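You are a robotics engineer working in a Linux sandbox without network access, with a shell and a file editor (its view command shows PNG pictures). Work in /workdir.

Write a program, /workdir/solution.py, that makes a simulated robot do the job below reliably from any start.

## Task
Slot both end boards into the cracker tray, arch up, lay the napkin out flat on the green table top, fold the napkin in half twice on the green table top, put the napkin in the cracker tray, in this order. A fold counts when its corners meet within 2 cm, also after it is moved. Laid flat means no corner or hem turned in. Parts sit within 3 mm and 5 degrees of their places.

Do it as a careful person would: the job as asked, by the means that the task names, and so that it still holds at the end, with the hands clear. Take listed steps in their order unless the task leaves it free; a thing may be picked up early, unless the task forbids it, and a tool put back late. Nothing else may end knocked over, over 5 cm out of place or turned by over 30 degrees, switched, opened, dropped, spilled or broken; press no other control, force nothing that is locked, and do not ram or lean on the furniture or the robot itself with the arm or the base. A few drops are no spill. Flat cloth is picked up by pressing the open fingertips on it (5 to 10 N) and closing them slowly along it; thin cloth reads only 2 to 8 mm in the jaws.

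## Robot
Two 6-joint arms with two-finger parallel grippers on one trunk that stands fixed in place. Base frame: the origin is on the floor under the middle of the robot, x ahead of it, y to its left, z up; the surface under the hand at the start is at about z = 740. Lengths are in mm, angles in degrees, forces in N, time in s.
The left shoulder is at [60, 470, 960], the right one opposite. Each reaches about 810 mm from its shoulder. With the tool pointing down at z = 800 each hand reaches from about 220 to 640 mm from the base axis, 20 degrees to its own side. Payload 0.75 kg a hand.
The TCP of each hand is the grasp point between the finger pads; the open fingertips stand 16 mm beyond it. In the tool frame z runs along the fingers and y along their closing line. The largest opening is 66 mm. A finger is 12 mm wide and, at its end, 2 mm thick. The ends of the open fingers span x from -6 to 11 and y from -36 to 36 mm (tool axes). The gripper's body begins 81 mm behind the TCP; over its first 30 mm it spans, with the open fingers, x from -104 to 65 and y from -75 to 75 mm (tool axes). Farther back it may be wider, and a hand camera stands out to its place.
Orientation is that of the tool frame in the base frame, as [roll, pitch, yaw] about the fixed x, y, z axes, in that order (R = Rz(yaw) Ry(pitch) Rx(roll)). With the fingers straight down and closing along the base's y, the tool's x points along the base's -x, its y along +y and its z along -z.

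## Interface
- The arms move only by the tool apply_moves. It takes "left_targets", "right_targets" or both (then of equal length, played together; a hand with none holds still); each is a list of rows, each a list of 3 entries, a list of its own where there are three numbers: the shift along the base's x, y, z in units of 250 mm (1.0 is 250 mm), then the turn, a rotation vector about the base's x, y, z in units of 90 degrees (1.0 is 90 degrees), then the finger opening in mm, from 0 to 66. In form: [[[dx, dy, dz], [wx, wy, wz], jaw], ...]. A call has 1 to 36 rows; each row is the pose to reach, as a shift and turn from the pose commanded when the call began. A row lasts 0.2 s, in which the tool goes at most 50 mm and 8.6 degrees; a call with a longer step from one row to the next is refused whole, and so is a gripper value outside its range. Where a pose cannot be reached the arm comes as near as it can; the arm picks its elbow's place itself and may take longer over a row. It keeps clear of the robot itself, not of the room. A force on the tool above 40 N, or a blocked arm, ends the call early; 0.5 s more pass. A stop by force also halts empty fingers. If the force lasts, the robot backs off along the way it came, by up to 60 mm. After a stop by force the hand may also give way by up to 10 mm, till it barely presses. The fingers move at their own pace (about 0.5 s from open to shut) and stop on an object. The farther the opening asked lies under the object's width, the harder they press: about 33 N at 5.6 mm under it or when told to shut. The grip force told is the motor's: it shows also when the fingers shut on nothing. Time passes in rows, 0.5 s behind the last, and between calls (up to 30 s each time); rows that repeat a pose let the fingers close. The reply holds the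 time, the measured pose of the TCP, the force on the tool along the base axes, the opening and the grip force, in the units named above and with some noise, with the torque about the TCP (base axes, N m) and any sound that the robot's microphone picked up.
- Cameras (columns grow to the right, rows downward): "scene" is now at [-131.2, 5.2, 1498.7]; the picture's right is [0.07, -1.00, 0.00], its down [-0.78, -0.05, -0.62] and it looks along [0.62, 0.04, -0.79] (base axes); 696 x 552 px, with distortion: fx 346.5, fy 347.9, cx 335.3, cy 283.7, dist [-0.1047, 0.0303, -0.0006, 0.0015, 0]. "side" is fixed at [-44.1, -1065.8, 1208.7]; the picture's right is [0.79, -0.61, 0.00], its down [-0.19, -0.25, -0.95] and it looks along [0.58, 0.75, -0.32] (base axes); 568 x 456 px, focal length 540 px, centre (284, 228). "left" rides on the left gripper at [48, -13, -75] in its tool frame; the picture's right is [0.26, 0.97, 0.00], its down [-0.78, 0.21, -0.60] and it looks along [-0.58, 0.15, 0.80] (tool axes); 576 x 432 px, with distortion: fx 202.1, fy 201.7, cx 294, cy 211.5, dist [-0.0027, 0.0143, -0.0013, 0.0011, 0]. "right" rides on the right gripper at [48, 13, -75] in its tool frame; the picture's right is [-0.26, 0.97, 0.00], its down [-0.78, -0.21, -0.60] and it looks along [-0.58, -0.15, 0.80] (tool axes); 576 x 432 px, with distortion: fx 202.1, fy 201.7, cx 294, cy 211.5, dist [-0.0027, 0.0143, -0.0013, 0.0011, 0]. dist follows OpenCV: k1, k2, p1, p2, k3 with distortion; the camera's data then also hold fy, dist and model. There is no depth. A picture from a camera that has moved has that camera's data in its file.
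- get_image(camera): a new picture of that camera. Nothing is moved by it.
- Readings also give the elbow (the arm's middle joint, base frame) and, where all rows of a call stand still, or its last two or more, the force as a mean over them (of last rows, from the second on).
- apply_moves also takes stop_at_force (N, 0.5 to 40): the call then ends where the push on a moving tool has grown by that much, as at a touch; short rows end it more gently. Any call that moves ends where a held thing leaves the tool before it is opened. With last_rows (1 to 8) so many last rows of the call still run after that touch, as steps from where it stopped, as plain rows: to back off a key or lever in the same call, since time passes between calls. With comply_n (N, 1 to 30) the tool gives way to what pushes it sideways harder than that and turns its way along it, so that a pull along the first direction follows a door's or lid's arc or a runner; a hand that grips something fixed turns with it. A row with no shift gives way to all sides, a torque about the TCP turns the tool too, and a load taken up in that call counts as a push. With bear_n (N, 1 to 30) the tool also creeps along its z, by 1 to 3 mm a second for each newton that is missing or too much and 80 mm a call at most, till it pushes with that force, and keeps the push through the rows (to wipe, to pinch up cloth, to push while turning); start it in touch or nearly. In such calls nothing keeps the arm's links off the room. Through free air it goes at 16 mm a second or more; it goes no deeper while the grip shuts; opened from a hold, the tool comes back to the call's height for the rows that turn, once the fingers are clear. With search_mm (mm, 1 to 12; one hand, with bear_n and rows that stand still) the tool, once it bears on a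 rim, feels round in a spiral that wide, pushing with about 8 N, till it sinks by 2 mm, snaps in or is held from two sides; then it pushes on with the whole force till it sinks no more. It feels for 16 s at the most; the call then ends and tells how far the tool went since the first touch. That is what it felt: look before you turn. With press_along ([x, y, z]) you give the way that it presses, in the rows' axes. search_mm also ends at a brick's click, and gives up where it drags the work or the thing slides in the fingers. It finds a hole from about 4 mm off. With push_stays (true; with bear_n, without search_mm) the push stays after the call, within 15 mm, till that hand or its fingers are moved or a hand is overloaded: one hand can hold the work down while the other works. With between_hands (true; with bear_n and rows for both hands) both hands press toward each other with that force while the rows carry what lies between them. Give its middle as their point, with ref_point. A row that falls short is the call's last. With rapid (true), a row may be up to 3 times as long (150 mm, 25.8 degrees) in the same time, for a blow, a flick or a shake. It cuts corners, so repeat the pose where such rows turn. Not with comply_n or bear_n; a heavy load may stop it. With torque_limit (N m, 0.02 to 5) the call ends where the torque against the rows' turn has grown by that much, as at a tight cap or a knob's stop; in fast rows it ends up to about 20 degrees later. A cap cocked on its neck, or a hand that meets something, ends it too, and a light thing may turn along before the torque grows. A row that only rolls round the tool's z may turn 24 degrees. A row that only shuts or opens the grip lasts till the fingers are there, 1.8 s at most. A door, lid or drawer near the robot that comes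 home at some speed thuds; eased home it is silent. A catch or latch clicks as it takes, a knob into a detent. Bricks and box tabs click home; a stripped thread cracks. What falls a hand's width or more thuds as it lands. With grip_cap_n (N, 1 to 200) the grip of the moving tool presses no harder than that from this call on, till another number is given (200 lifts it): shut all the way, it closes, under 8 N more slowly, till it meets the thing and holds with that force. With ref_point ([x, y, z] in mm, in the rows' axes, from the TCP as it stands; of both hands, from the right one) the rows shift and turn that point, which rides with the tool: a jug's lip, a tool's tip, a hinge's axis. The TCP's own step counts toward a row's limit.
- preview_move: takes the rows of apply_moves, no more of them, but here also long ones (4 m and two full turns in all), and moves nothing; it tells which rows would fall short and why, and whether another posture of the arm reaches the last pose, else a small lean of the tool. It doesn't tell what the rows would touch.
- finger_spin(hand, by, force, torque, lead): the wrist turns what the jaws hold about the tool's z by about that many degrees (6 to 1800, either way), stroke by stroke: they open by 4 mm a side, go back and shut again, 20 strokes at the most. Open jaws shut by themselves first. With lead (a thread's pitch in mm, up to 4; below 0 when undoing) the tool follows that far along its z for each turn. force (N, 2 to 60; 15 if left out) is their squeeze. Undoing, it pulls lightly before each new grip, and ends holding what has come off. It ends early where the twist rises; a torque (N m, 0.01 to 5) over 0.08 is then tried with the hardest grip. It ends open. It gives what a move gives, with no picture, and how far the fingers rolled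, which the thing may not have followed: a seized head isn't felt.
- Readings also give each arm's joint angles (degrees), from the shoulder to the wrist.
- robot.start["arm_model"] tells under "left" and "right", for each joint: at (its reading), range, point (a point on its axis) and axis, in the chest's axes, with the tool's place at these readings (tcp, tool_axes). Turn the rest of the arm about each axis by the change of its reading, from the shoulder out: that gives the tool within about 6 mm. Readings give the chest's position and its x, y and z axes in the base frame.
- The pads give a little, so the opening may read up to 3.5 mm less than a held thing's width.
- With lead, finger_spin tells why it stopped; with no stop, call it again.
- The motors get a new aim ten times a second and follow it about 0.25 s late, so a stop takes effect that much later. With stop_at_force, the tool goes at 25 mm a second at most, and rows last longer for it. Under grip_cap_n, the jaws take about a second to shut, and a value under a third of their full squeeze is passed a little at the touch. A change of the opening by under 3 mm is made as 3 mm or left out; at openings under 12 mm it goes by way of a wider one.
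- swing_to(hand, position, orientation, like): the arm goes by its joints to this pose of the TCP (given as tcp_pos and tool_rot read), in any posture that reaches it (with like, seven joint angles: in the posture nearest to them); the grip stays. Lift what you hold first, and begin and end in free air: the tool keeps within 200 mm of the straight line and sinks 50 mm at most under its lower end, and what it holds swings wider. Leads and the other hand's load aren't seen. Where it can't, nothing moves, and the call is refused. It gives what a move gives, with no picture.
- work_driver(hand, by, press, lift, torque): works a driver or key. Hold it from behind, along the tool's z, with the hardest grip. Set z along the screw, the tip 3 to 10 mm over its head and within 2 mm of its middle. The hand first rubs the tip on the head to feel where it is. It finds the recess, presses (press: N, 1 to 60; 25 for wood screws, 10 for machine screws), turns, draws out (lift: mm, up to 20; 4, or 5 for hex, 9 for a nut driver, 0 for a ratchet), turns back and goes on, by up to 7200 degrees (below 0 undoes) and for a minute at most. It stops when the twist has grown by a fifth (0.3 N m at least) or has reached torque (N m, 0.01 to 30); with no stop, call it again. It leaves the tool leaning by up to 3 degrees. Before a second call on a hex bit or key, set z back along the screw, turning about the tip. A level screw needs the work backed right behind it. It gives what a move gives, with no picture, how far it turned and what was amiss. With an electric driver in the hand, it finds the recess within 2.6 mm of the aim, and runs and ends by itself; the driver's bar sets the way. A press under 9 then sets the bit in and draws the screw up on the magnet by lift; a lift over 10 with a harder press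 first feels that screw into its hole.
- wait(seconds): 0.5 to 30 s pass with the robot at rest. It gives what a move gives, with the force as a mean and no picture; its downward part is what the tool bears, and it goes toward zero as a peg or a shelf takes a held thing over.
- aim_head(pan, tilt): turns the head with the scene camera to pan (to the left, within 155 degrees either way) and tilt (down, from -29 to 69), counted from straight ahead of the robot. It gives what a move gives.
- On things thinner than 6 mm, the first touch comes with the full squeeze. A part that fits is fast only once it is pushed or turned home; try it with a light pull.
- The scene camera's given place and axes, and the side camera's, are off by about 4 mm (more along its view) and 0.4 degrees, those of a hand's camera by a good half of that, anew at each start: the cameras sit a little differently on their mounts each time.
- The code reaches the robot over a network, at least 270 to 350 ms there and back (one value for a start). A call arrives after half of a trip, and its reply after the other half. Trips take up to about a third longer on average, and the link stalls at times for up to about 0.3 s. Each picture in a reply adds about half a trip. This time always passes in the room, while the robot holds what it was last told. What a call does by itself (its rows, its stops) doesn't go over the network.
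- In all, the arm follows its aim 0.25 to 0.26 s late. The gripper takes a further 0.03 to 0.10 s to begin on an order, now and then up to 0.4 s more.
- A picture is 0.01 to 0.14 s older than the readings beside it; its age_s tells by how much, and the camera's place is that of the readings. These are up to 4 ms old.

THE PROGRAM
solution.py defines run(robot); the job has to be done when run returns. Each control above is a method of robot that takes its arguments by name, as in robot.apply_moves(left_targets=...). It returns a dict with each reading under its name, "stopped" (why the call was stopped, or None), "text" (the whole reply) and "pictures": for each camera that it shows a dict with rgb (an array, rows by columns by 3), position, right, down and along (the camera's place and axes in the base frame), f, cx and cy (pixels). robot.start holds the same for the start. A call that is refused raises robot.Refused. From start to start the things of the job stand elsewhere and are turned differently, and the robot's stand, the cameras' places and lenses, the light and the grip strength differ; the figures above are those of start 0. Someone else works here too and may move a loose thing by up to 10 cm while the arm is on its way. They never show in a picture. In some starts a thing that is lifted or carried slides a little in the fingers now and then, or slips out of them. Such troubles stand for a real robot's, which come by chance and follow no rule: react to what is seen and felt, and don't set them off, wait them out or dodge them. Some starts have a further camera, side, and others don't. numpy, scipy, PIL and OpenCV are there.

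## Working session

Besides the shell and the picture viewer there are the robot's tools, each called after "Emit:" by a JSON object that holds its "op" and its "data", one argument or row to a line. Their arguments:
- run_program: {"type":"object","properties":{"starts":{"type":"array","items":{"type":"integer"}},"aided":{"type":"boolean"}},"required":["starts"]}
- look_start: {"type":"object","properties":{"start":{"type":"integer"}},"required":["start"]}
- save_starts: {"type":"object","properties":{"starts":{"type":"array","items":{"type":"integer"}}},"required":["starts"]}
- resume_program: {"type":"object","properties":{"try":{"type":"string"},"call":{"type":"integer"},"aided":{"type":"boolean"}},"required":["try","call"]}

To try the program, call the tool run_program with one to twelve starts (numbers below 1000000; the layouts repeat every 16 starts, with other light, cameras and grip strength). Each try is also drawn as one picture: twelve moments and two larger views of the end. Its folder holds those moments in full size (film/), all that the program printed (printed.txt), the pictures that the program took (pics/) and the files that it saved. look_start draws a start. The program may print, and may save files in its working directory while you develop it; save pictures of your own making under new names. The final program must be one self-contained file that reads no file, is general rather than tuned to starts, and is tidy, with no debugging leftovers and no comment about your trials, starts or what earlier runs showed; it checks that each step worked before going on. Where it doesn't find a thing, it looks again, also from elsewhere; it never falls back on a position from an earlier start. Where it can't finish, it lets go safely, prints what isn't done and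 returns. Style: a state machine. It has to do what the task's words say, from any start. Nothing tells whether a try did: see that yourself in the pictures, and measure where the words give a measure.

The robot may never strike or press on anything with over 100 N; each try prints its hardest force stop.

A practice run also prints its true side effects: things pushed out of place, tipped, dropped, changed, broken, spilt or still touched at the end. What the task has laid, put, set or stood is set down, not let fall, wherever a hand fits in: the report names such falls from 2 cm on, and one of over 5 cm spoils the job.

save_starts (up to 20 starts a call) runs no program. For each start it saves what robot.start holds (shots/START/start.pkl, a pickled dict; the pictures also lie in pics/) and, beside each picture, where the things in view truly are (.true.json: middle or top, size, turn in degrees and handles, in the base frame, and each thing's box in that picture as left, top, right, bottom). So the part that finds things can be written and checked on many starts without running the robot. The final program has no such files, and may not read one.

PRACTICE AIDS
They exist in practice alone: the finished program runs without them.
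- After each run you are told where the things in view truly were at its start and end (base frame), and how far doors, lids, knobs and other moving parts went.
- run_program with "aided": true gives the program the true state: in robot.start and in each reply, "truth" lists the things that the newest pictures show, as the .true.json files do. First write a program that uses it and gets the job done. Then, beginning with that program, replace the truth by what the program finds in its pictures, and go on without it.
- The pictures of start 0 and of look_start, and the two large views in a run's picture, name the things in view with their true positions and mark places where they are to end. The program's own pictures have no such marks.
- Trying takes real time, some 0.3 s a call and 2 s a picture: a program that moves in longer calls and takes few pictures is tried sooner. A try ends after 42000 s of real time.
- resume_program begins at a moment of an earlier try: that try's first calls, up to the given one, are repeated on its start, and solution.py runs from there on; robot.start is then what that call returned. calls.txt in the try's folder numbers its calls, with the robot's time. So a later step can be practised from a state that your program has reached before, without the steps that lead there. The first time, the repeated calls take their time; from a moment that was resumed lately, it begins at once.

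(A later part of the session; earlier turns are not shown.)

```bash
cd /workdir; cat src/j_job.py; cat dev/trace.py dev/lab.py dev/harness.py dev/dry.py dev/t53.py dev/e17.py
```

```text
# ---------------------------------------------------------------- the job

class Job:
    """The state machine: each state is a method that returns the name of the next."""

    def __init__(self, robot):
        self.rig = Rig(robot)
        self.arms = self.left, self.right = self.rig.left, self.rig.right
        self.joiner, self.hands = Joiner(self.rig, self.right), Hands(self.rig)
        self.tray, self.seated, self.racked = None, [], [-1, 1]
        self.table, self.cloth, self.home, self.goal = None, None, None, None
        self.leading, self.pulled, self.open_sides = np.zeros(3), [], []
        self.slot, self.rack_moved, self.setbacks = None, pose(), {}

    def run(self):
        state = "orient"
        while state != "done":
            try:
                state = getattr(self, state)()
            except Setback as setback:
                print(f"{state}: {setback}")
                self.setbacks[state] = self.setbacks.get(state, 0) + 1
                if self.setbacks[state] > 4:
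                    break

    def park(self, *arms):
        """Takes the hands up and aside, out of the scene camera's view of the table."""
        goals = {arm: tool_pose([270, 480 if arm is self.left else -520, 1080], 180) for arm in arms}
        goals = {arm: T for arm, T in goals.items() if apart(arm.pose, T)[0] > 30}
        if goals:
            self.rig.travel(goals)

    def survey(self):
        """A picture of the table, with the tray's place brought up to date."""
        shot = self.rig.look()
        if self.tray is not None:
            tray = tray_bodies(self.tray[0].frame.world, self.seated)
            if best_fit([shot], [tray], outline=(5, 3), edge=(2, 1.5))[1] > 0.55:
                self.tray = tray
                return shot
        T = find_tray(shot, self.seated)
        if T is None:
            raise Setback("the tray is not to be seen")
        self.tray = tray_bodies(T, self.seated)
        return shot

    def orient(self):
        """Finds the tray, and calibrates both arms and all cameras on it."""
        rig, left, right = self.rig, self.left, self.right
        self.park(left, right)
        rig.call("aim_head", pan=0.0, tilt=52.0)
        self.survey()
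        tray = self.tray[0].frame.world
        middle, views = tray[:3, 3] + UP * 20, []
        for group in ([(right, middle + [-80, -40, 350], 180, 8), (left, [380, 330, 1000], 90, 52)],
                      [(right, middle + [-60, 230, 260], 90, 48)],
                      [(right, middle + [40, -120, 280], 90, 0), (left, [450, 150, 1000], 45, 50)],
                      [(right, middle + [-100, -200, 300], 230, 45), (left, [330, 20, 1000], 100, 45)]):
            rig.travel({arm: arm.nearest(viewing_pose(middle, np.array(eye), yaw, slant)) for arm, eye, yaw, slant in group})
            for arm, *_ in group:
                shot = rig.look(arm, 15, 5)
                mount = measure_mount(shot, arm)
                if fit([shot], [Body(TRAY, Frame(tray))], outline=(40, 30, 20, 10, 5)).min() > 0.5:
                    views.append((arm, arm.q.copy(), shot, mount))
        self.park(left, right)
        self.tray = tray_bodies(calibrate(rig, rig.look(), views, tray), ())
        return "fetch_board"

    def fetch_board(self):
        """Takes the nearest board out of the rack."""
        self.park(self.right)
        shot = self.survey()
        rack = find_rack(shot, self.racked, self.tray)
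        if rack is None:
            raise Setback("the rack is not to be seen")
        self.slot = self.free_slots(rack[0].frame.world)[0]
        rack = self.joiner.take(rack, *plan_fetch(self.right, rack, self.tray, self.slot), self.tray)
        table = Table(shot, self.tray[0].frame.world)
        move, T = plan_pull(self.right, rack, self.joiner.grip, self.tray, table, self.rack_moved)
        if not np.allclose(move, pose()):
            self.joiner.pull(T)
            self.rack_moved = self.rack_moved @ move
        self.racked = self.racked[1:]
        self.joiner.lift()
        return "seat_board"

    def free_slots(self, rack):
        """The empty slots, the one farther from the rack first."""
        tray = self.tray[0].frame.world
        return sorted({-1, 1} - set(self.seated), key=lambda side: -apart(tray @ slot_pose(side), rack)[0])

    def seat_board(self):
        """Slots the board in the hand into the tray."""
        if self.setbacks.get("seat_board"):
            self.survey()
        ways = ways_to_seat(self.right, self.right.pose, self.joiner.grip, self.tray, self.slot)
        if not ways:
            raise Setback("the slot is out of reach")
        tray = self.joiner.seat(self.tray, ways[0][1], self.seated)
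        self.seated.append(self.slot)
        self.tray = tray_bodies(tray[0].frame.world, self.seated)
        return "fetch_board" if self.racked else "spread"

    def view_napkin(self):
        self.park(*self.arms)
        self.table = Table(self.survey(), self.tray[0].frame.world)
        if self.table.cloth is None:
            raise Setback("the napkin is not to be seen")
        self.cloth = Cloth(self.table)
        return self.table, self.cloth

    def spread(self):
        """Looks at the napkin and decides how to get it flat."""
        table, cloth = self.view_napkin()
        self.home, self.open_sides = free_middle(table), []
        if cloth.flaws(table.near) < 1 + 0.15 * len(self.pulled):
            return "fold"
        if cloth.nearly_open and len(self.pulled) < 3:
            return "smooth"
        self.goal = self.home
        return "drag" if np.linalg.norm(cloth.middle - self.home) > 130 else "hang"

    def drag(self):
        """Slides the napkin over the table by its foremost part, which also loosens a heap."""
        strokes = plan_drag(self.table, self.cloth, self.arms, self.goal)
        if strokes is None:
            raise Setback("the napkin is out of reach")
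        self.hands.draw(strokes)
        self.leading = np.zeros(3)
        return "spread"

    def hang(self):
        """Lifts the napkin by the ends of its most hem-like edge, stretches it and lays it out."""
        margin = CORNER_INSET + 5 * self.setbacks.get("hang", 0) % 15
        plan = plan_hang(self.table, self.cloth, self.arms, self.home, self.leading, margin)
        if plan is None:
            self.goal = self.home + [0, 220, 0]
            return "drag"
        poses, way = plan
        self.hands.take(poses)
        paths = plan_lift(self.table, self.pair(), self.home)
        if paths is None:
            raise Setback("the napkin cannot be lifted")
        self.hands.follow(paths, speed=130, hold=2)
        self.hands.stretch(self.left, self.right)
        lay, paths = plan_opening(self.table, self.pair(), self.home, way)
        self.hands.lay_out(paths, lay.travel)
        self.leading, self.pulled = lay.travel, []
        return "spread"

    def smooth(self):
        """Pulls the hem straight that needs it most, with the fingertips on its two corners."""
        plan = plan_smoothing(self.table, self.cloth, self.arms, self.pulled)
        if plan is None:
            return "hang"
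        self.hands.draw(plan[0])
        self.pulled.append(plan[1])
        return "spread"

    def set_down(self):
        """Lays what the hands still hold of the napkin on the free middle of the table."""
        holding = [arm for arm in self.arms if holds_cloth(arm)]
        if holding and max(arm.tip[2] for arm in holding) > TABLE_Z + 70:
            self.park(*(arm for arm in self.arms if arm not in holding))
            middle, paths = np.mean([arm.tip for arm in holding], axis=0), None
            for reach in (1.0, 0.5, 0.0):
                first, last = self.home + [90 * reach, 0, middle[2] - TABLE_Z], self.home + [-110 * reach, 0, 10]
                paths = paths or self.table.carry({arm: arm.pose for arm in holding}, [
                    {arm: (arm.tip + first + part * (last - first) - middle, tool_yaw(arm.pose), DOWN) for arm in holding}
                    for part in (0.0, 0.5, 1.0)])
            self.rig.move(paths or {arm: arm.nearest(shifted(arm.pose, UP * (TABLE_Z + 70 - middle[2]))) for arm in holding},
                          speed=110)
        low = [arm for arm in self.arms if arm in holding or arm.tip[2] < TABLE_Z + 30]
        if low:
            self.hands.release(low)
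        return "spread"

    def pair(self):
        return Pair({arm: arm.pose for arm in self.arms})

    def fold(self):
        """Pinches the napkin's middle line at both ends, lifts it and lays the doubled cloth down."""
        open_side = self.open_sides[0] if self.open_sides else None
        poses, lay, paths = plan_fold(self.table, self.arms, self.cloth.corners, open_side)
        if open_side is None:
            upper = rot_z(Pair(poses).line - lay.line) @ -lay.travel
            self.hands.take({arm: shifted(T, upper * (LIP + UPPER_GAIN) / 2) for arm, T in poses.items()})
        else:
            across = heading(Pair(poses).line)
            landed = self.hands.take(poses, across * np.sign(across @ open_side))
            paths = lay_paths(self.table, Pair(landed, ease=0.0), lay, lay.fold_course()) or paths
        self.hands.lay_fold(paths, lay.travel)
        self.open_sides = [rot_z(lay.line - Pair(poses).line) @ side for side in self.open_sides] + [-lay.travel]
        return "check_fold"

    def check_fold(self):
        self.view_napkin()
        return "fold" if len(self.open_sides) < 2 else "stow"

    def stow(self):
        """Carries the folded napkin by the corner where its four corners lie, and lays it in the tray."""
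        cloth = self.cloth
        k = np.argmax(cloth.corners @ sum(self.open_sides))
        T, lay, paths = plan_stowing(self.table, self.right, cloth.corners[k],
                                     unit(cloth.corners[k - 2] - cloth.corners[k]), self.tray[0].frame.world)
        self.hands.take({self.right: T})
        self.hands.lay_out(paths, lay.travel)
        return "inspect"

    def inspect(self):
        self.park(*self.arms)
        self.survey()
        return "done"


def run(robot):
    Job(robot).run()
def safe(f,*a,**k):
    try: f(*a,**k)
    except Exception as e: note('HOOK FAILED',repr(e))
def wrapm(owner,name,after=None,before=None):
    f=getattr(owner,name) if not isinstance(owner,dict) else owner[name]
    def g(*a,**k):
        if before: safe(before,*a,**k)
        try: r=f(*a,**k)
        except Setback as e:
            note('SETBACK in',name,e); raise
        if after: safe(after,r,*a,**k)
        return r
    if isinstance(owner,dict): owner[name]=g
    else: setattr(owner,name,g)
def tb():
    return [(t['name'][:5],t['centre'],t['yaw'],t['tilt']) for n in ('cracker tray','end board') for t in R.thing(n)]
def keepjob(J):
    d=dict(head=J.rig.head_error,arms={a.name:(a.offsets,a.mount,a.side,a.jaw) for a in (J.left,J.right)},floor=(J.left.floor,J.right.floor),
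      tray=None if J.tray is None else J.tray[0].frame.world,extra=None if J.tray is None else J.tray[0].frame.world,grip=J.joiner.grip,
      vars={k:v for k,v in vars(J).items() if k not in('rig','arms','left','right','joiner','hands','tray','table','cloth','plan')})
    try: pickle.dump(d,open('state_%d.pkl'%(len(R.log)-1),'wb'))
    except Exception as e: note('keep failed',e)
    R.save()
def restorejob(J,path):
    d=pickle.load(open(path,'rb')); restore(J.rig,path); vars(J).update(d.get('vars',{}))
    J.tray=tray_bodies(d['extra'],J.seated); J.joiner.grip=d.get('grip'); J.left.floor,J.right.floor=d.get('floor',(0,0))
def trace_states():
    for n in STATES:
        wrapm(Job,n,before=lambda J,n=n:(note('=====',n),keepjob(J)))
STATES=[n for n in ('orient','fetch_board','seat_board','spread','drag','hang','set_down','smooth','fold','check_fold','stow','inspect','finish') if hasattr(Job,n)]
def watch_after(r,J,shots,free,others=()):
    held=[b for b in free if b.frame.parent is shots[0].hand]
    D=inverse(J.drift)@J.arm.pose
    note('watch',(r*100).round().tolist(),'drift',D[:3,3]-J.arm.pose[:3,3],turn_vector(J.drift[:3,:3].T))
    note('   fit',[(b.frame.world[:3,3].round(1).tolist(),round(yaw_of(b.frame.world),1)) for b in free],[b.frame.play.change for b in held],'true',tb())
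wrapm(Joiner,'measure',watch_after)
wrapm(Joiner,'go',lambda r,J,path,**k:note('go err',(inverse(J.drift)@J.arm.pose)[:3,3]-path[-1][:3,3],turn_vector((inverse(J.drift)@J.arm.pose)[:3,:3]@path[-1][:3,:3].T),'F',J.arm.force,'gap',J.arm.gap))
wrapm(Joiner,'take',lambda r,J,*a:note('took gap',J.arm.gap,'F',J.arm.force,J.grip[:3,3],tb()))
wrapm(Joiner,'pull',lambda r,J,*a:note('pulled',tb()))
wrapm(Joiner,'lift',lambda r,J,*a:note('lifted',J.arm.gap,tb()))
wrapm(Joiner,'seat',lambda r,J,*a:note('seated',tb()))
wrapm(globals(),'plan_pull',lambda r,*a:note('plan pull',r[0][1,3],yaw_of(r[0])))
wrapm(globals(),'calibrate',lambda r,rig,sc,views,t:note('calib',len(views),r[:3,3],yaw_of(r),rig.left.offsets,rig.right.offsets,tb()))
trace_states()
def nap():
    n=R.thing('napkin')
    return (n[0]['own_corners'],'top',n[0]['top_z'],'open',n[0]['lies_open']) if n else ('unseen',)
def naps():
    n=R.thing('napkin')
    if not n: return 'unseen'
    C=np.array(n[0]['own_corners']); D=spatial.distance.pdist(C)
    return ' '.join('(%d,%d,%d)'%(c[0],c[1],c[2]-740) for c in C)+' top %d open %.2f d %s'%(n[0]['top_z']-740,n[0]['lies_open'],np.sort(D).round().astype(int))
def st(arms): return ' '.join('%s tip %s F %s gap %.1f fl %.1f'%(a.name[0],a.tip.round(),a.force.round(),a.gap,a.floor) for a in arms)
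def view_after(r,J):
    c=J.cloth; note('VIEW',naps()); note('   cloth',c.corners[:,:2].round().astype(int).tolist(),'len',c.lengths.round(),'blunt',c.blunt.round(),'rag',c.ragged.round(),'area %.2f skew %.0f flaws %.1f'%(c.share,c.skew,c.flaws(J.table.near)))
wrapm(Job,'view_napkin',view_after)
wrapm(Hands,'pinch',lambda r,H,poses,*a:note('pinch',st(poses),naps()))
wrapm(Hands,'follow',lambda r,H,paths,*a,**k:note('follow',st(paths),naps()))
wrapm(Hands,'release',lambda r,H,arms,*a,**k:note('released',naps()))
wrapm(Hands,'draw',lambda r,H,paths,*a,**k:note('drawn',naps()))
wrapm(Hands,'unpinch',lambda r,H,arms,*a,**k:note('unpinched',naps()))
wrapm(Hands,'stretch',lambda r,H,a,b:(note('stretched',st([a,b]),'span %.0f'%np.linalg.norm(a.tip-b.tip)),H.rig.look()))
def posenote(poses): return ' '.join('%s %s yaw %.0f lean %.0f%s'%(a.name[0],tip_of(T)[:2].round(),tool_yaw(T),math.degrees(math.acos(min(-T[2,2],1))),' askew'*bool(askew(T))) for a,T in poses.items())
wrapm(Hands,'take',before=lambda H,poses,*a,**k:note('take',posenote(poses)))
wrapm(Hands,'draw',before=lambda H,S:note('stroke',*['%s by %s'%(posenote({a:T}),d[:2].round()) for a,(T,d) in S.items()]))
def laynote(lay): return 'end %s line %d travel %s run %d'%(lay.end[:2],lay.line,lay.travel[:2],lay.run)
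wrapm(globals(),'plan_opening',lambda r,t,p,h,way:note('lay',laynote(r[0]),'FLIP' if r[0].way!=way else '',posenote({a:P[-1] for a,P in r[1].items()})))
wrapm(globals(),'plan_fold',lambda r,*a:note('lay',laynote(r[1])))
< truncated lines 288-319 >
...+ (arm.tip - tip_of(T)) * [1, 1, 0])] for arm, T in poses.items()}, speed=80)
    return out
def take3(H,poses,force=4,gap=66,mid=22,rise=0):
    H.approach(poses,gap)
    H.bear({arm:[(arm.pose,gap)]*3 for arm in poses},force)
    H.bear({arm:[(L,gap)]*3+[(L,mid)] for arm in poses for L in [H.righted(arm,-1.3*tilt_of(arm.pose))]},force)
    H.feel_floor(poses); out='mid %s'%(six()[:4],)
    if rise:
        H.rig.move({a:shifted(a.pose,UP*rise) for a in poses},speed=50,hold=1); H.rig.grip(poses,0)
    else: H.bear({arm:[(arm.pose,0.0)] for arm in poses},force)
    out+=' shut %s %s'%(six()[:4],[a.gap for a in poses])
    for k in range(2):
        jam=[a for a in poses if a.gap>9]
        if not jam: break
        H.rig.move({a:shifted(a.pose,UP*3) for a in jam},jaw=18,speed=50,hold=1); H.rig.grip(jam,0)
        out+=' again %s %s'%(six()[:4],[a.gap for a in poses])
    H.follow({arm: [shifted(arm.pose, UP * 30 + (arm.tip - tip_of(T)) * [1, 1, 0])] for arm, T in poses.items()}, speed=80)
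    return out
def hang_stow(J,inward):
    table,arm,tray=J.table,J.right,J.tray[0].frame.world; T=arm.pose; start=tip_of(T); plans=[]; L=205; high=TABLE_Z+LOW_THINGS+L+25
    for diagonal in yaw_of(tray) + np.array([45, 135, 225, 315]):
        lay = Lay(tray[:3, 3] + heading(diagonal) * 100, diagonal - 90, 1, 235)
        course = [place + UP * TRAY_FLOOR for place in lay.places(lay.descent(L,(14,18))+[(0,8)])]
        over = np.array([course[0][0], course[0][1], high]); top = np.array([start[0], start[1], high]) + inward * 70
        swing = wrap(diagonal + 180 - bearing(inward))
        for swing in (swing, swing - 360 * np.sign(swing))[:1 + (abs(swing) > 120)]:
            marks = [(start + UP * 30, 0), (top, 0)] + [(top + part * (over - top), part) for part in (0.33, 0.67, 1)]
            paths = table.carry({arm: T}, [{arm: (place + UP * arm.floor, tool_yaw(T) + part * swing)} for place, part in marks + [(place, 1) for place in course]], 20)
            if paths: plans.append((abs(swing) / 120 + 8 * (1 + paths[arm][-1][2, 2]), lay, paths))
    _,lay,paths=min(plans,key=lambda p:p[0]); H=J.hands
    H.follow(paths,0,2,speed=110,hold=2); print('hang',six(),naps()[:62],arm.gap); J.rig.look()
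    H.follow(paths,2,-4,speed=120,hold=3); J.rig.look(); H.follow(paths,-4,None,speed=100); H.release(paths,10*lay.travel)
    J.park(*J.arms); J.rig.look(); print('tray',six(),naps()[:85])
def wedge_pose(arm,point,inward,lean,gap):
    """lower (outer) fingertip at point, fingers leaning toward inward"""
    b=bearing(inward); c=[touch_pose(np.array([point[0],point[1],TABLE_Z]),b+s,lean,b,gap) for s in (90,-90)]
    return max(c,key=lambda T:arm.slack(T)-max(abs(arm.joints(T)[5])-100,0)/5 if arm.slack(T)>0 else -99)
def rel(): 
    C=truec(); return [(C[3]-C[0]).round().astype(int).tolist(),(C[2]-C[1]).round().astype(int).tolist(),C[0].astype(int).tolist()]
def bite2(H,poses,sweeps,gap=42,force=8,dip=4):
    first={a:shifted(T,-sweeps.get(a,np.zeros(3))*gap/2) for a,T in poses.items()}
    gaps={a:gap if a in sweeps else PINCH_GAP for a in poses}
    H.approach(first,gaps); H.bear({a:[(a.pose,gaps[a])]*3 for a in poses},force)
    rows={}
    for a in poses:
        s=sweeps.get(a,np.zeros(3)); want=dip*np.sign(a.pose[:3,1]@s)
        L=H.righted(a,(1.0 if a in sweeps else 1.3)*(want-tilt_of(a.pose)))
        rows[a]=[(L,gaps[a])]*3+[(shifted(L,s*gap/4),gaps[a]),(shifted(L,s*gap/2),0),(shifted(L,s*gap/2),0)]
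    H.bear(rows,force); H.feel_floor(poses); out='shut %s %s'%(six()[:4],[a.gap for a in poses])
    for a in sweeps: H.rig.look(a)
    H.follow({arm: [shifted(arm.pose, UP * 30 + (arm.tip - tip_of(T)) * [1, 1, 0]*0)] for arm, T in poses.items()}, speed=80)
    return out
def fold2(J,gap=42,out=8,**k):
    H=J.hands; c=J.cloth.corners; m=(c+np.roll(c,-1,axis=0))/2
    E=sorted(min((m[[0,2]],m[[1,3]]),key=lambda e:np.linalg.norm(e[0]-e[1])),key=lambda e:e@J.open_sides[0]); inward=unit(E[0]-E[1])
    def grasp(table,arms,ends,insets,skews=0):
        found=[]
        for hem,cr in (arms,arms[::-1]):
            o={hem:[(c+(math.degrees(math.acos(-T[2,2]))/12)**2,T) for c,T in table.stances(hem,E[1]+inward*(gap-out),bearing(inward)) if table.bears(hem,shifted(T,-inward*gap/2),gap)>0],
               cr:table.stances(cr,E[0]-inward*CREASE_INSET,bearing(inward)+90)}
            found.append(best_together({a:o[a] for a in arms},24))
        return min((f for f in found if f),key=lambda f:f[0],default=None)
    globals()['fold_grasp']=grasp
    poses,lay,paths=plan_fold(J.table,J.arms,c,J.open_sides[0]); note(posenote(poses))
    hem=min(poses,key=lambda a:np.linalg.norm(tip_of(poses[a])-E[1]))
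    print(posenote(poses),bite2(H,poses,{hem:inward},gap,**k))
    H.follow(paths, 0, -4, speed=130, hold=3); print('air',naps()[:62],[a.gap for a in poses]); J.rig.look()
    H.follow(paths, -4, None, speed=110); H.release(paths,14*lay.travel)
    J.open_sides = [rot_z(lay.line - Pair(poses).line) @ side for side in J.open_sides] + [-lay.travel]
    J.view_napkin(); print('end',six(),naps()[:80]); keepjob(J)
def take4(H,poses,gaps,force=4,mid=24,tip=25,always=False):
    H.approach(poses,gaps)
    H.bear({a:[(a.pose,gaps[a])]*3 for a in poses},force)
    H.bear({a:[(L,gaps[a])]*3+[(L,mid)] for a in poses for L in [H.righted(a,-1.3*tilt_of(a.pose))]},force)
    H.feel_floor(poses); out='mid %s'%(six()[:4],); level={a:a.pose for a in poses}
    if not always:
        H.bear({a:[(a.pose,0.0)] for a in poses},force); out+=' shut %s %s'%(six()[:4],[a.gap for a in poses])
    for k in range(2):
        jam=[a for a in poses if a.gap>9]
        if not jam: break
        T={a:max((shifted(tipped(level[a],s*tip*(1+.4*k)),UP*4) for s in (1,-1)),key=a.slack) for a in jam}
        H.rig.move(T,jaw=17,speed=50,hold=1); H.rig.grip(jam,0)
        out+=' tipped %s %s'%(six()[:4],[a.gap for a in poses]); H.rig.look(jam[0])
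    H.follow({a:[shifted(level[a],UP*30+(tip_of(level[a])-tip_of(T))*[1,1,0])] for a,T in poses.items()},speed=80)
    return out+' up %s'%[a.gap for a in poses]
def fold2b(J,gaps,**k):
    H=J.hands; poses,lay,paths=plan_fold(J.table,J.arms,J.cloth.corners,J.open_sides[0])
    print(gaps,k,take4(H,poses,dict(zip(J.arms,gaps)),**k))
    H.follow(paths, 0, -4, speed=130, hold=3); print('air',naps()[:62],[a.gap for a in poses]); J.rig.look()
    H.follow(paths, -4, None, speed=110); print('laid',six()); H.release(paths,14*lay.travel)
    J.open_sides = [rot_z(lay.line - Pair(poses).line) @ side for side in J.open_sides] + [-lay.travel]
    J.view_napkin(); print('end',six(),naps()[:80]); keepjob(J)
class Layers:
    """contraction of both layers either side of a hand"""
    def __init__(s,arm):
        s.arm=arm; C=truec(); o=np.argsort(np.linalg.norm(C-C[0],axis=1)); s.pr=[(0,1),(3,2)] if o[1]==3 else [(0,3),(1,2)]
        s.pr.sort(key=lambda p:C[list(p),2].sum()); p,q=s.pr[0]; s.u=unit((C[q]-C[p])*[1,1,0]); s.first=s.now()
    def now(s): C=truec(); return np.array([[(s.arm.tip-C[p])@s.u,(C[q]-s.arm.tip)@s.u] for p,q in s.pr])
    def __call__(s): return 'g%.1f '%s.arm.gap+' '.join('%d+%d'%tuple(r) for r in (s.first-s.now()).round())
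def tread(H,arm,T,outward,inset,beside,gap,force,within=1.8):
    H.approach({arm:T},gap); level=TABLE_Z+arm.floor; along=np.cross(UP,outward); out=[]; goal=touch_of(T)
    for attempt in range(4):
        shot=H.rig.look(arm); here=np.r_[touch_of(arm.pose)[:2],level+1]
        hem=find_hem(shot,here,outward); ch=find_checks(shot,here-outward*12,along)
        if hem is None or ch is None: out.append('unseen %s %s'%(hem,ch)); break
        want=(goal-here)@along; side=want+wrap(ch[0]+beside-want,CHECK_PERIOD/2)
        goal=here+side*along+(hem[0]-inset)*outward; out.append('(%.1f %.1f %d)'%(side,hem[0]-inset,ch[1]))
        if attempt and (abs(side)<within and abs(hem[0]-inset)<5 or attempt==3): break
        T=shifted(T,np.r_[goal[:2],level]-touch_of(T))
        if attempt: H.rig.move({arm:shifted(arm.pose,UP*10)},speed=50)
        H.rig.move({arm:[shifted(T,UP*h) for h in (10,3)]},speed=40,hold=1)
        H.bear({arm:[(arm.pose,gap)]*3},force); L=H.righted(arm,-1.3*tilt_of(arm.pose)); H.bear({arm:[(L,gap)]*2},force)
        H.feel_floor([arm]); level=touch_of(arm.pose)[2]
    return ' '.join(out)


# ================= dev harness (not part of the final program)
import pickle, time, traceback, os, sys
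np.set_printoptions(precision=1, suppress=True, linewidth=200)
def _strip(r):
    r = dict(r)
    if r.get("pictures"): r["pictures"] = {k: {a: b for a, b in p.items() if a != "rgb"} for k, p in r["pictures"].items()}
    return r
class Recorder:
    def __init__(s, robot):
        s._r, s.start, s.Refused = robot, robot.start, robot.Refused
        s.log = [("start", {}, _strip(robot.start), 0)]; s.truth = robot.start.get("truth"); s.t0 = time.time(); s.time = robot.start.get("time", 0)
        s.out = open("dev.txt", "w")
    def __getattr__(s, name):
        def f(**k):
            t = time.time()
            try: r = getattr(s._r, name)(**k)
            except s.Refused as e:
                s.log.append((name, k, {"refused": str(e)}, time.time() - t)); s.note("REFUSED", name, str(e)[:300]); raise
            s.log.append((name, k, _strip(r), time.time() - t))
            if r.get("truth"): s.truth = r["truth"]
            s.time = r.get("time", s.time)
            if r.get("stopped"): s.note("  stopped:", str(r["stopped"])[:200])
            for l in r.get("text", "").split("\n"):
                if "reach" in l or "sound" in l or "heard" in l: s.note("  text:", l[:200])
            return r
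        return f
    def thing(s, name): return [t for t in s.truth or [] if t["name"] == name and "centre" in t]
    def note(s, *a):
        print("[%d t%.0f r%.0f]" % (len(s.log) - 1, s.time, time.time() - s.t0), *a, file=s.out); s.out.flush()
    def save(s): pickle.dump(s.log, open("log.pkl", "wb"))
R = None
def note(*a): R.note(*a)
def keep(rig, extra=None):
    pickle.dump(dict(head=rig.head_error, extra=extra, arms={a.name: (a.offsets, a.mount, a.side, a.jaw) for a in (rig.left, rig.right)}), open("state_%d.pkl" % (len(R.log) - 1), "wb"))
    R.note("kept state")
def restore(rig, path):
    d = pickle.load(open(path, "rb")); rig.head_error = d["head"]; rig.head_doubt=(1.0,0.12)
    for a in (rig.left, rig.right): a.offsets, a.mount, a.side, a.jaw = d["arms"][a.name]
    return d["extra"]
def run(robot):
    global R
    R = Recorder(robot)
    try: experiment(R)
    except Exception:
        R.note(traceback.format_exc()); print(traceback.format_exc()[-150:])
    finally:
        R.save(); print("calls", len(R.log) - 1, "sim %.0f real %.0f" % (R.time, time.time() - R.t0))
# dry run of the built solution.py on a dummy robot: dry.py picture...
from dummy import *
os.makedirs('/tmp/dry',exist_ok=True); os.chdir('/tmp/dry')
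st=pickle.load(open('/workdir/shots/9/start.pkl','rb'))
fs=sys.argv[1:] or ['008_start9/pics/068']
G={}; exec(compile(open('/workdir/solution.py').read(),'solution.py','exec'),G)
G['Job'].orient=lambda J:(J.survey(),'spread')[1]
hems=iter([(7,2),(10,1),(10,0)]*19); G['find_hem']=lambda *a:next(hems); G['find_checks']=lambda *a:(0.5,1)
D=Dummy(st,None); pics=[picture('/workdir/runs/'+f+'_scene.png') for f in fs]; D.pic=pics[0]
view=G['Job'].view_napkin
def nxt(J):
    if pics: D.pic=pics.pop(0)
    return view(J)
G['Job'].view_napkin=nxt
G['run'](D)
t=open('dev.txt').read(); print(len(t.split('\n')),'lines;',[l[:150] for l in t.split('\n') if 'HOOK' in l or 'SETBACK' in l or 'Error' in l][:4])
from v import *
np.set_printoptions(precision=1,suppress=True,linewidth=200)
g=start_rig(0); L,Rt=g.left,g.right
def dense(P,n=260):
    h=spatial.ConvexHull(P,qhull_options='QJ'); r=np.random.default_rng(0); out=[P]
    for s in h.simplices:
        A=np.linalg.norm(np.cross(P[s[1]]-P[s[0]],P[s[2]]-P[s[0]]))/2
        out.append(r.dirichlet([.5,.5,.5],int(A/40)+2)@P[s])
    return np.vstack(out)
cache={}
def shape(gap):
    if gap not in cache: cache[gap]=np.vstack([dense(p) for p in HAND_COVER+finger_parts(FINGER_COVER,gap)+[box([40,72],[-25,25],[-110,-68])]])
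    return cache[gap]
def clear(A,ga,B,gb):
    a,b=apply(A,shape(ga)),apply(B,shape(gb)); d,i=spatial.cKDTree(a).query(b); k=d.argmin()
    return round(d[k]),round(math.dist(apply(A,[0,0,-200]),apply(B,[0,0,-200]))),round(a[:,2].min()-740),round(b[:,2].min()-740),shape(ga)[i[k]].round(),shape(gb)[k].round()
D1=np.array([272,-10,740.]); u=np.array([0,1.,0]); v=np.cross(UP,u); at=lambda a,w,z=0:D1+a*u-w*v+UP*z
def aimed(point,yaw,du,dv):
    d=u*math.tan(math.radians(du))+v*math.tan(math.radians(dv)); return tip_pose(point,yaw,math.degrees(math.atan(np.linalg.norm(d))),bearing(d))
yl,yr=bearing(-u),bearing(v)
W=lambda a,w,z=2,lean=42,yaw=0:touch_pose(at(a,w,z),yr+yaw,lean,bearing(u)+yaw,60)
def show(tag,A,ga,B,gb): print(tag,'slack %.0f %.0f'%(L.slack(A),Rt.slack(B)),'j6 %.0f %.0f'%(L.joints(A)[5] if L.slack(A)>-80 else 0,Rt.joints(B)[5] if Rt.slack(B)>-80 else 0),*clear(A,ga,B,gb),hands_apart([A,B],30))
if __name__=='__main__':
  for lean in (42,47):
    print('lean',lean)
    for du in (-25,-35):
        show('entry %d'%du,aimed(at(14,152,8),yl,du,0),2,W(-10,58,3,lean),60)
    for k in ((36,122,85),(45,135,65),(30,135,70),(55,125,75)):
        for du,dv in ((-35,0),(-45,0),(-40,10)):
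            A=aimed(at(*k),yl,du,dv); show('in %s %d %d'%(k,du,dv),A,2,W(32,58,2,lean),60)
wrapm(Hands,'lay_out',lambda r,H,paths,*a:note('laid out',naps()))
wrapm(Hands,'bear',lambda r,H,rows,f:note('  bear',f,*['%s tip %s tilt %.1f gap %.1f'%(a.name[0],a.tip.round(),tilt_of(a.pose),a.gap) for a in rows]))
def closeups(r,J):
    c=J.cloth; s=sum(J.open_sides); order=np.argsort(-(c.corners@s))
    P=sorted(c.corners[order[:2]],key=lambda p:-p[1]) if len(J.open_sides)==1 else [None,c.corners[order[0]]]
    goals={}
    for arm,p in zip(J.arms,P):
        if p is None: continue
        out=bearing(p-SHOULDER[arm.name]); p=p+0.3*(c.middle-p)
        goals[arm]=arm.nearest(viewing_pose(p,p+UP*190-heading(out)*40,out+180,10))
    J.rig.travel(goals,jaw=66)
    for arm in goals: J.rig.look(arm)
    J.park(*J.arms)
wrapm(Job,'check_fold',closeups)
def experiment(R):
    J=Job(R); J.orient(); state='spread'; hangs=0; seq=''
    for k in range(60):
        if state in('hang','smooth'):
            f=J.cloth.flaws(J.table.near)
            if f<1.3 or hangs>=3 and f<2.2: state='fold'; seq+='*'
            elif state=='smooth' and (f>4.5 or len(J.pulled)>1): state='hang'
        if state=='hang':
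            hangs+=1
            if hangs>5: break
        if state=='done' or sum(J.setbacks.values())>2 or state=='spread' and 'f' in seq: break
        seq+={'spread':'','check_fold':'','set_down':'!','smooth':'m','stow':'T'}.get(state,state[0])
        try: state=getattr(J,state)()
        except Setback as e:
            J.setbacks[state]=J.setbacks.get(state,0)+1; state='set_down'
    keepjob(J); print(seq,naps()[-60:])
```

```bash
cd /workdir; cat runs/057_start0/dev.txt | cut -c1-260 | tail -40; cat dev/e39.py; cat /tmp/dry/dev.txt | cut -c1-220 | tail -30
```

```text
[1 t161 r3] VIEW (274,216,1) (273,-118,1) (619,-125,5) (621,221,1) top 10 open 0.99 d [334 346 346 347 485 486]
[1 t161 r3]    cloth [[280, -119], [624, -125], [622, 223], [277, 218]] len [344. 348. 345. 337.] blunt [2. 3. 0. 1.] rag [3. 3. 2. 8.] area 1.02 skew -4 flaws 1.1
[1 t161 r3] take l [449. 207.] yaw 90 lean 0 r [ 452. -109.] yaw -90 lean 0
[6 t180 r109] pinch l tip [456. 205. 742.] F [-4.  3. 14.] gap 1.9 fl 1.4 r tip [ 459. -106.  743.] F [-4. -3. 14.] gap 2.9 fl 2.0 (300,222,1) (307,-126,1) (607,-127,4) (606,221,1) top 19 open 0.89 d [300 306 348 348 458 465]
[7 t181 r130] follow l tip [459. 206. 761.] F [ 1. -1. -4.] gap 1.9 fl 1.4 r tip [ 460. -105.  760.] F [-1.  0. -2.] gap 1.9 fl 2.0 (304,223,1) (307,-125,1) (607,-127,4) (607,221,1) top 36 open 0.89 d [300 303 348 348 458 463]
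[8 t186 r175] follow l tip [222. 322. 905.] F [ 4. -2.  1.] gap 1.9 fl 1.4 r tip [222.   9. 910.] F [-2. -5. -1.] gap 1.9 fl 2.0 (232,337,8) (214,-8,12) (221,-6,12) (234,335,7) top 183 open 0.09 d [  3   7 341 343 344 345]
[9 t190 r210] follow l tip [450. 322. 750.] F [-5.  2.  2.] gap 1.9 fl 1.4 r tip [452.   4. 749.] F [1. 2. 2.] gap 1.9 fl 2.0 (295,333,2) (298,-13,1) (301,-15,1) (296,332,1) top 33 open 0.49 d [  2   4 345 346 347 348]
[11 t193 r246] released (296,334,2) (297,-12,1) (300,-14,1) (297,332,1) top 25 open 0.51 d [  2   4 344 346 346 348]
[12 t199 r296] fold1 (297,334,2) (297,-12,1) (300,-14,1) (298,333,1) g1.9/16.0 l tip [452. 322. 750.] F [-3.  1.  1.] gap 1.9 fl 1.4 r tip [ 262. -521. 1064.] F [-0.  1. -4.] gap 16.0 fl 2.0
[12 t199 r296] l [413. 311.] yaw 105 lean 0 l [378. 293.] yaw 120 lean 0 l [349. 268.] yaw 135 lean 0 l [327. 236.] yaw 150 lean 0 l [313. 200.] yaw 165 lean 0 l [309. 162.] yaw 180 lean 0 l [314. 124.] yaw -165 lean 0 l [328.  88.] yaw -150 lean 0 l [351.  56
[13 t202 r324] follow l tip [349. 269. 765.] F [ 4. -1. -3.] gap 1.7 fl 1.4 (295,333,2) (297,-12,1) (300,-14,1) (296,331,1) top 40 open 0.45 d [  2   4 343 345 345 347]
[13 t202 r324] wipe 3 (295,333,2) (297,-12,1) (300,-14,1) (296,331,1) g1.7/16.0 l tip [349. 269. 765.] F [ 4. -1. -3.] gap 1.7 fl 1.4 r tip [ 262. -521. 1065.] F [-1.  0. -3.] gap 16.0 fl 2.0
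[16 t206 r365] follow l tip [310. 162. 760.] F [-2.  3. -0.] gap 1.7 fl 1.4 (264,296,8) (297,-12,1) (300,-14,1) (290,309,23) top 40 open 0.39 d [  4  33 310 312 322 324]
[16 t206 r365] wipe 6 (264,296,8) (297,-12,1) (300,-14,1) (290,309,23) g1.7/16.0 l tip [310. 162. 760.] F [-2.  3. -0.] gap 1.7 fl 1.4 r tip [ 262. -522. 1066.] F [-0. -0. -1.] gap 16.0 fl 2.0
[19 t210 r401] follow l tip [348.  58. 757.] F [-4.  6.  1.] gap 1.7 fl 1.4 (225,136,1) (297,-12,1) (300,-14,1) (232,161,1) top 34 open 0.35 d [  4  26 165 168 185 188]
[19 t210 r401] wipe 9 (225,136,1) (297,-12,1) (300,-14,1) (232,161,1) g1.7/16.0 l tip [348.  58. 757.] F [-4.  6.  1.] gap 1.7 fl 1.4 r tip [ 263. -522. 1066.] F [ 0.  0. -2.] gap 16.0 fl 2.0
[22 t214 r445] follow l tip [453.   3. 751.] F [ 2. -1.  2.] gap 1.9 fl 1.4 (303,-17,1) (345,-50,2) (348,-51,1) (297,-2,1) top 27 open 0.29 d [ 3 16 53 56 68 71]
[22 t214 r445] wipe 12 (303,-17,1) (345,-50,2) (348,-51,1) (297,-2,1) g1.9/16.0 l tip [453.   3. 751.] F [ 2. -1.  2.] gap 1.9 fl 1.4 r tip [ 263. -522. 1067.] F [ 2. -1. -0.] gap 16.0 fl 2.0
[26 t218 r477] released (303,-17,1) (345,-50,2) (348,-51,1) (297,-2,1) top 22 open 0.29 d [ 3 16 53 56 68 71]
[28 t224 r489] VIEW (303,-17,1) (345,-50,2) (348,-51,1) (297,-2,1) top 22 open 0.29 d [ 3 16 53 56 68 71]
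[28 t224 r489]    cloth [[302, -59], [519, -9], [470, 156], [303, 136]] len [223. 172. 169. 195.] blunt [44.  3.  2.  4.] rag [23. 11. 21. 31.] area 0.29 skew 13 flaws 23.5
[28 t224 r489] off (303,-17,1) (345,-50,2) (348,-51,1) (297,-2,1) g16.0/16.0 l tip [ 263.  480. 1057.] F [ 3. -1.  3.] gap 16.0 fl 1.4 r tip [ 263. -522. 1067.] F [ 2. -1. -1.] gap 16.0 fl 2.0
def cs(): return ' '.join('(%d,%d,%d)'%(c[0],c[1],c[2]-740) for c in truec())
def say(tag,J,*looks):
    line='%s %s g%.1f/%.1f'%(tag,cs(),J.left.gap,J.right.gap); print(line); note(line,st(J.arms))
    for a in looks: J.rig.look(a)
def fold1(J):
    H=J.hands; c=J.cloth.corners; m=(c+np.roll(c,-1,axis=0))/2
    poses=min(filter(None,[fold_grasp(J.table,J.arms,e,(HEM_INSET,HEM_INSET)) for e in (m[[0,2]],m[[1,3]])]),key=lambda g:g[0])[1]
    lay=Lay((450,165),90,-1,225); paths=lay_paths(J.table,Pair(poses,ease=0.0),lay,lay.fold_course())
    H.take(poses); H.follow(paths,0,-4,speed=130,hold=3); H.follow(paths,-4,None,speed=110); keepjob(J); return lay
def wipe(J,lay,heights=(26,28,26,22,20,18,16,15,14,13,11,8),less=3):
    H,L,Rt=J.hands,J.left,J.right; a,b=L.tip,Rt.tip; C=np.r_[((a+b)/2+15*lay.travel)[:2],TABLE_Z]
    H.release([Rt],14*lay.travel); J.park(Rt); say('fold1',J)
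    r=math.dist(a[:2],C[:2]); first=bearing(a-C); sweep=(bearing(b-C)-first)%360; n=len(heights); yaw=tool_yaw(L.pose)
    S=[{L:(C+heading(first+sweep*p)*(r-less*min(1,4*math.sin(math.pi*p)))+UP*(h+L.floor),yaw+180*p,DOWN)} for k,h in enumerate(heights) for p in [(k+1)/n]]
    paths=J.table.carry({L:L.pose},S)
    note(*[posenote({L:T}) for T in paths[L]])
    for k in range(0,n,3):
        H.follow(paths,k,k+3,speed=100); say('wipe %d'%(k+3),J,None,L)
    H.release([L],14*lay.travel); J.view_napkin(); say('off',J); print(naps()[-48:]); keepjob(J)
def experiment(R):
    J=Job(R); restorejob(J,'/workdir/runs/026_start0/state_59.pkl'); J.view_napkin(); wipe(J,fold1(J))
[2 t4 r0] VIEW unseen
[2 t4 r0]    cloth [[280, -119], [624, -125], [622, 223], [277, 218]] len [344. 348. 345. 337.] blunt [2. 3. 0. 1.] rag [3. 3. 2. 8.] area 1.02 skew -5 flaws 1.1
[2 t4 r1] take l [449. 207.] yaw -90 lean 0 r [ 452. -109.] yaw -90 lean 0
[7 t15 r1] pinch l tip [449. 207. 745.] F [0. 0. 0.] gap 2.0 fl 4.0 r tip [ 452. -109.  745.] F [0. 0. 0.] gap 2.0 fl 4.5 unseen
[8 t16 r1] follow l tip [444. 209. 755.] F [0. 0. 0.] gap 2.0 fl 4.0 r tip [ 446. -111.  753.] F [0. 0. 0.] gap 2.0 fl 4.5 unseen
[9 t20 r1] follow l tip [515. 258. 909.] F [0. 0. 0.] gap 2.0 fl 4.0 r tip [515. -58. 909.] F [0. 0. 0.] gap 2.0 fl 4.5 unseen
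[10 t23 r1] follow l tip [290. 258. 747.] F [0. 0. 0.] gap 2.0 fl 4.0 r tip [290. -58. 748.] F [0. 0. 0.] gap 2.0 fl 4.5 unseen
[12 t26 r1] released unseen
[13 t31 r1] fold1 (460,271,1) (553,-64,1) (555,-66,6) (466,269,1) g2.0/16.0 l tip [290. 258. 747.] F [0. 0. 0.] gap 2.0 fl 4.0 r tip [ 266. -520. 1064.] F [0. 0. 0.] gap 16.0 fl 4.5
[15 t35 r1] follow l tip [431. 100. 762.] F [0. 0. 0.] gap 2.0 fl 4.0 unseen
[15 t35 r1] wipe 6 (460,271,1) (553,-64,1) (555,-66,6) (466,269,1) g2.0/16.0 l tip [431. 100. 762.] F [0. 0. 0.] gap 2.0 fl 4.0 r tip [ 266. -520. 1064.] F [0. 0. 0.] gap 16.0 fl 4.5
[16 t39 r1] follow l tip [361. -30. 757.] F [0. 0. 0.] gap 2.0 fl 4.0 unseen
[16 t39 r1] wipe 10 (460,271,1) (553,-64,1) (555,-66,6) (466,269,1) g2.0/16.0 l tip [361. -30. 757.] F [0. 0. 0.] gap 2.0 fl 4.0 r tip [ 266. -520. 1064.] F [0. 0. 0.] gap 16.0 fl 4.5
[17 t39 r1] Traceback (most recent call last):
  File "solution.py", line 2205, in run
    try: experiment(R)
         ~~~~~~~~~~^^^
  File "solution.py", line 2472, in experiment
    J=Job(R); restorejob(J,'/workdir/runs/026_start0/state_59.pkl'); J.view_napkin(); lay=fold1(J); wipe(J,lay); stow(J,lay)
                                                                                                    ~~~~^^^^^^^
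  File "solution.py", line 2447, in wipe
    T=pins(J.table,Rt,D+inset*lay.across+14*lay.travel,lay.across,paths[L][9:]); note(posenote({Rt:T}))
  File "solution.py", line 2438, in pins
    return min(found,key=lambda f:f[0])[1]
           ~~~^^^^^^^^^^^^^^^^^^^^^^^^^
ValueError: min() iterable argument is empty
```

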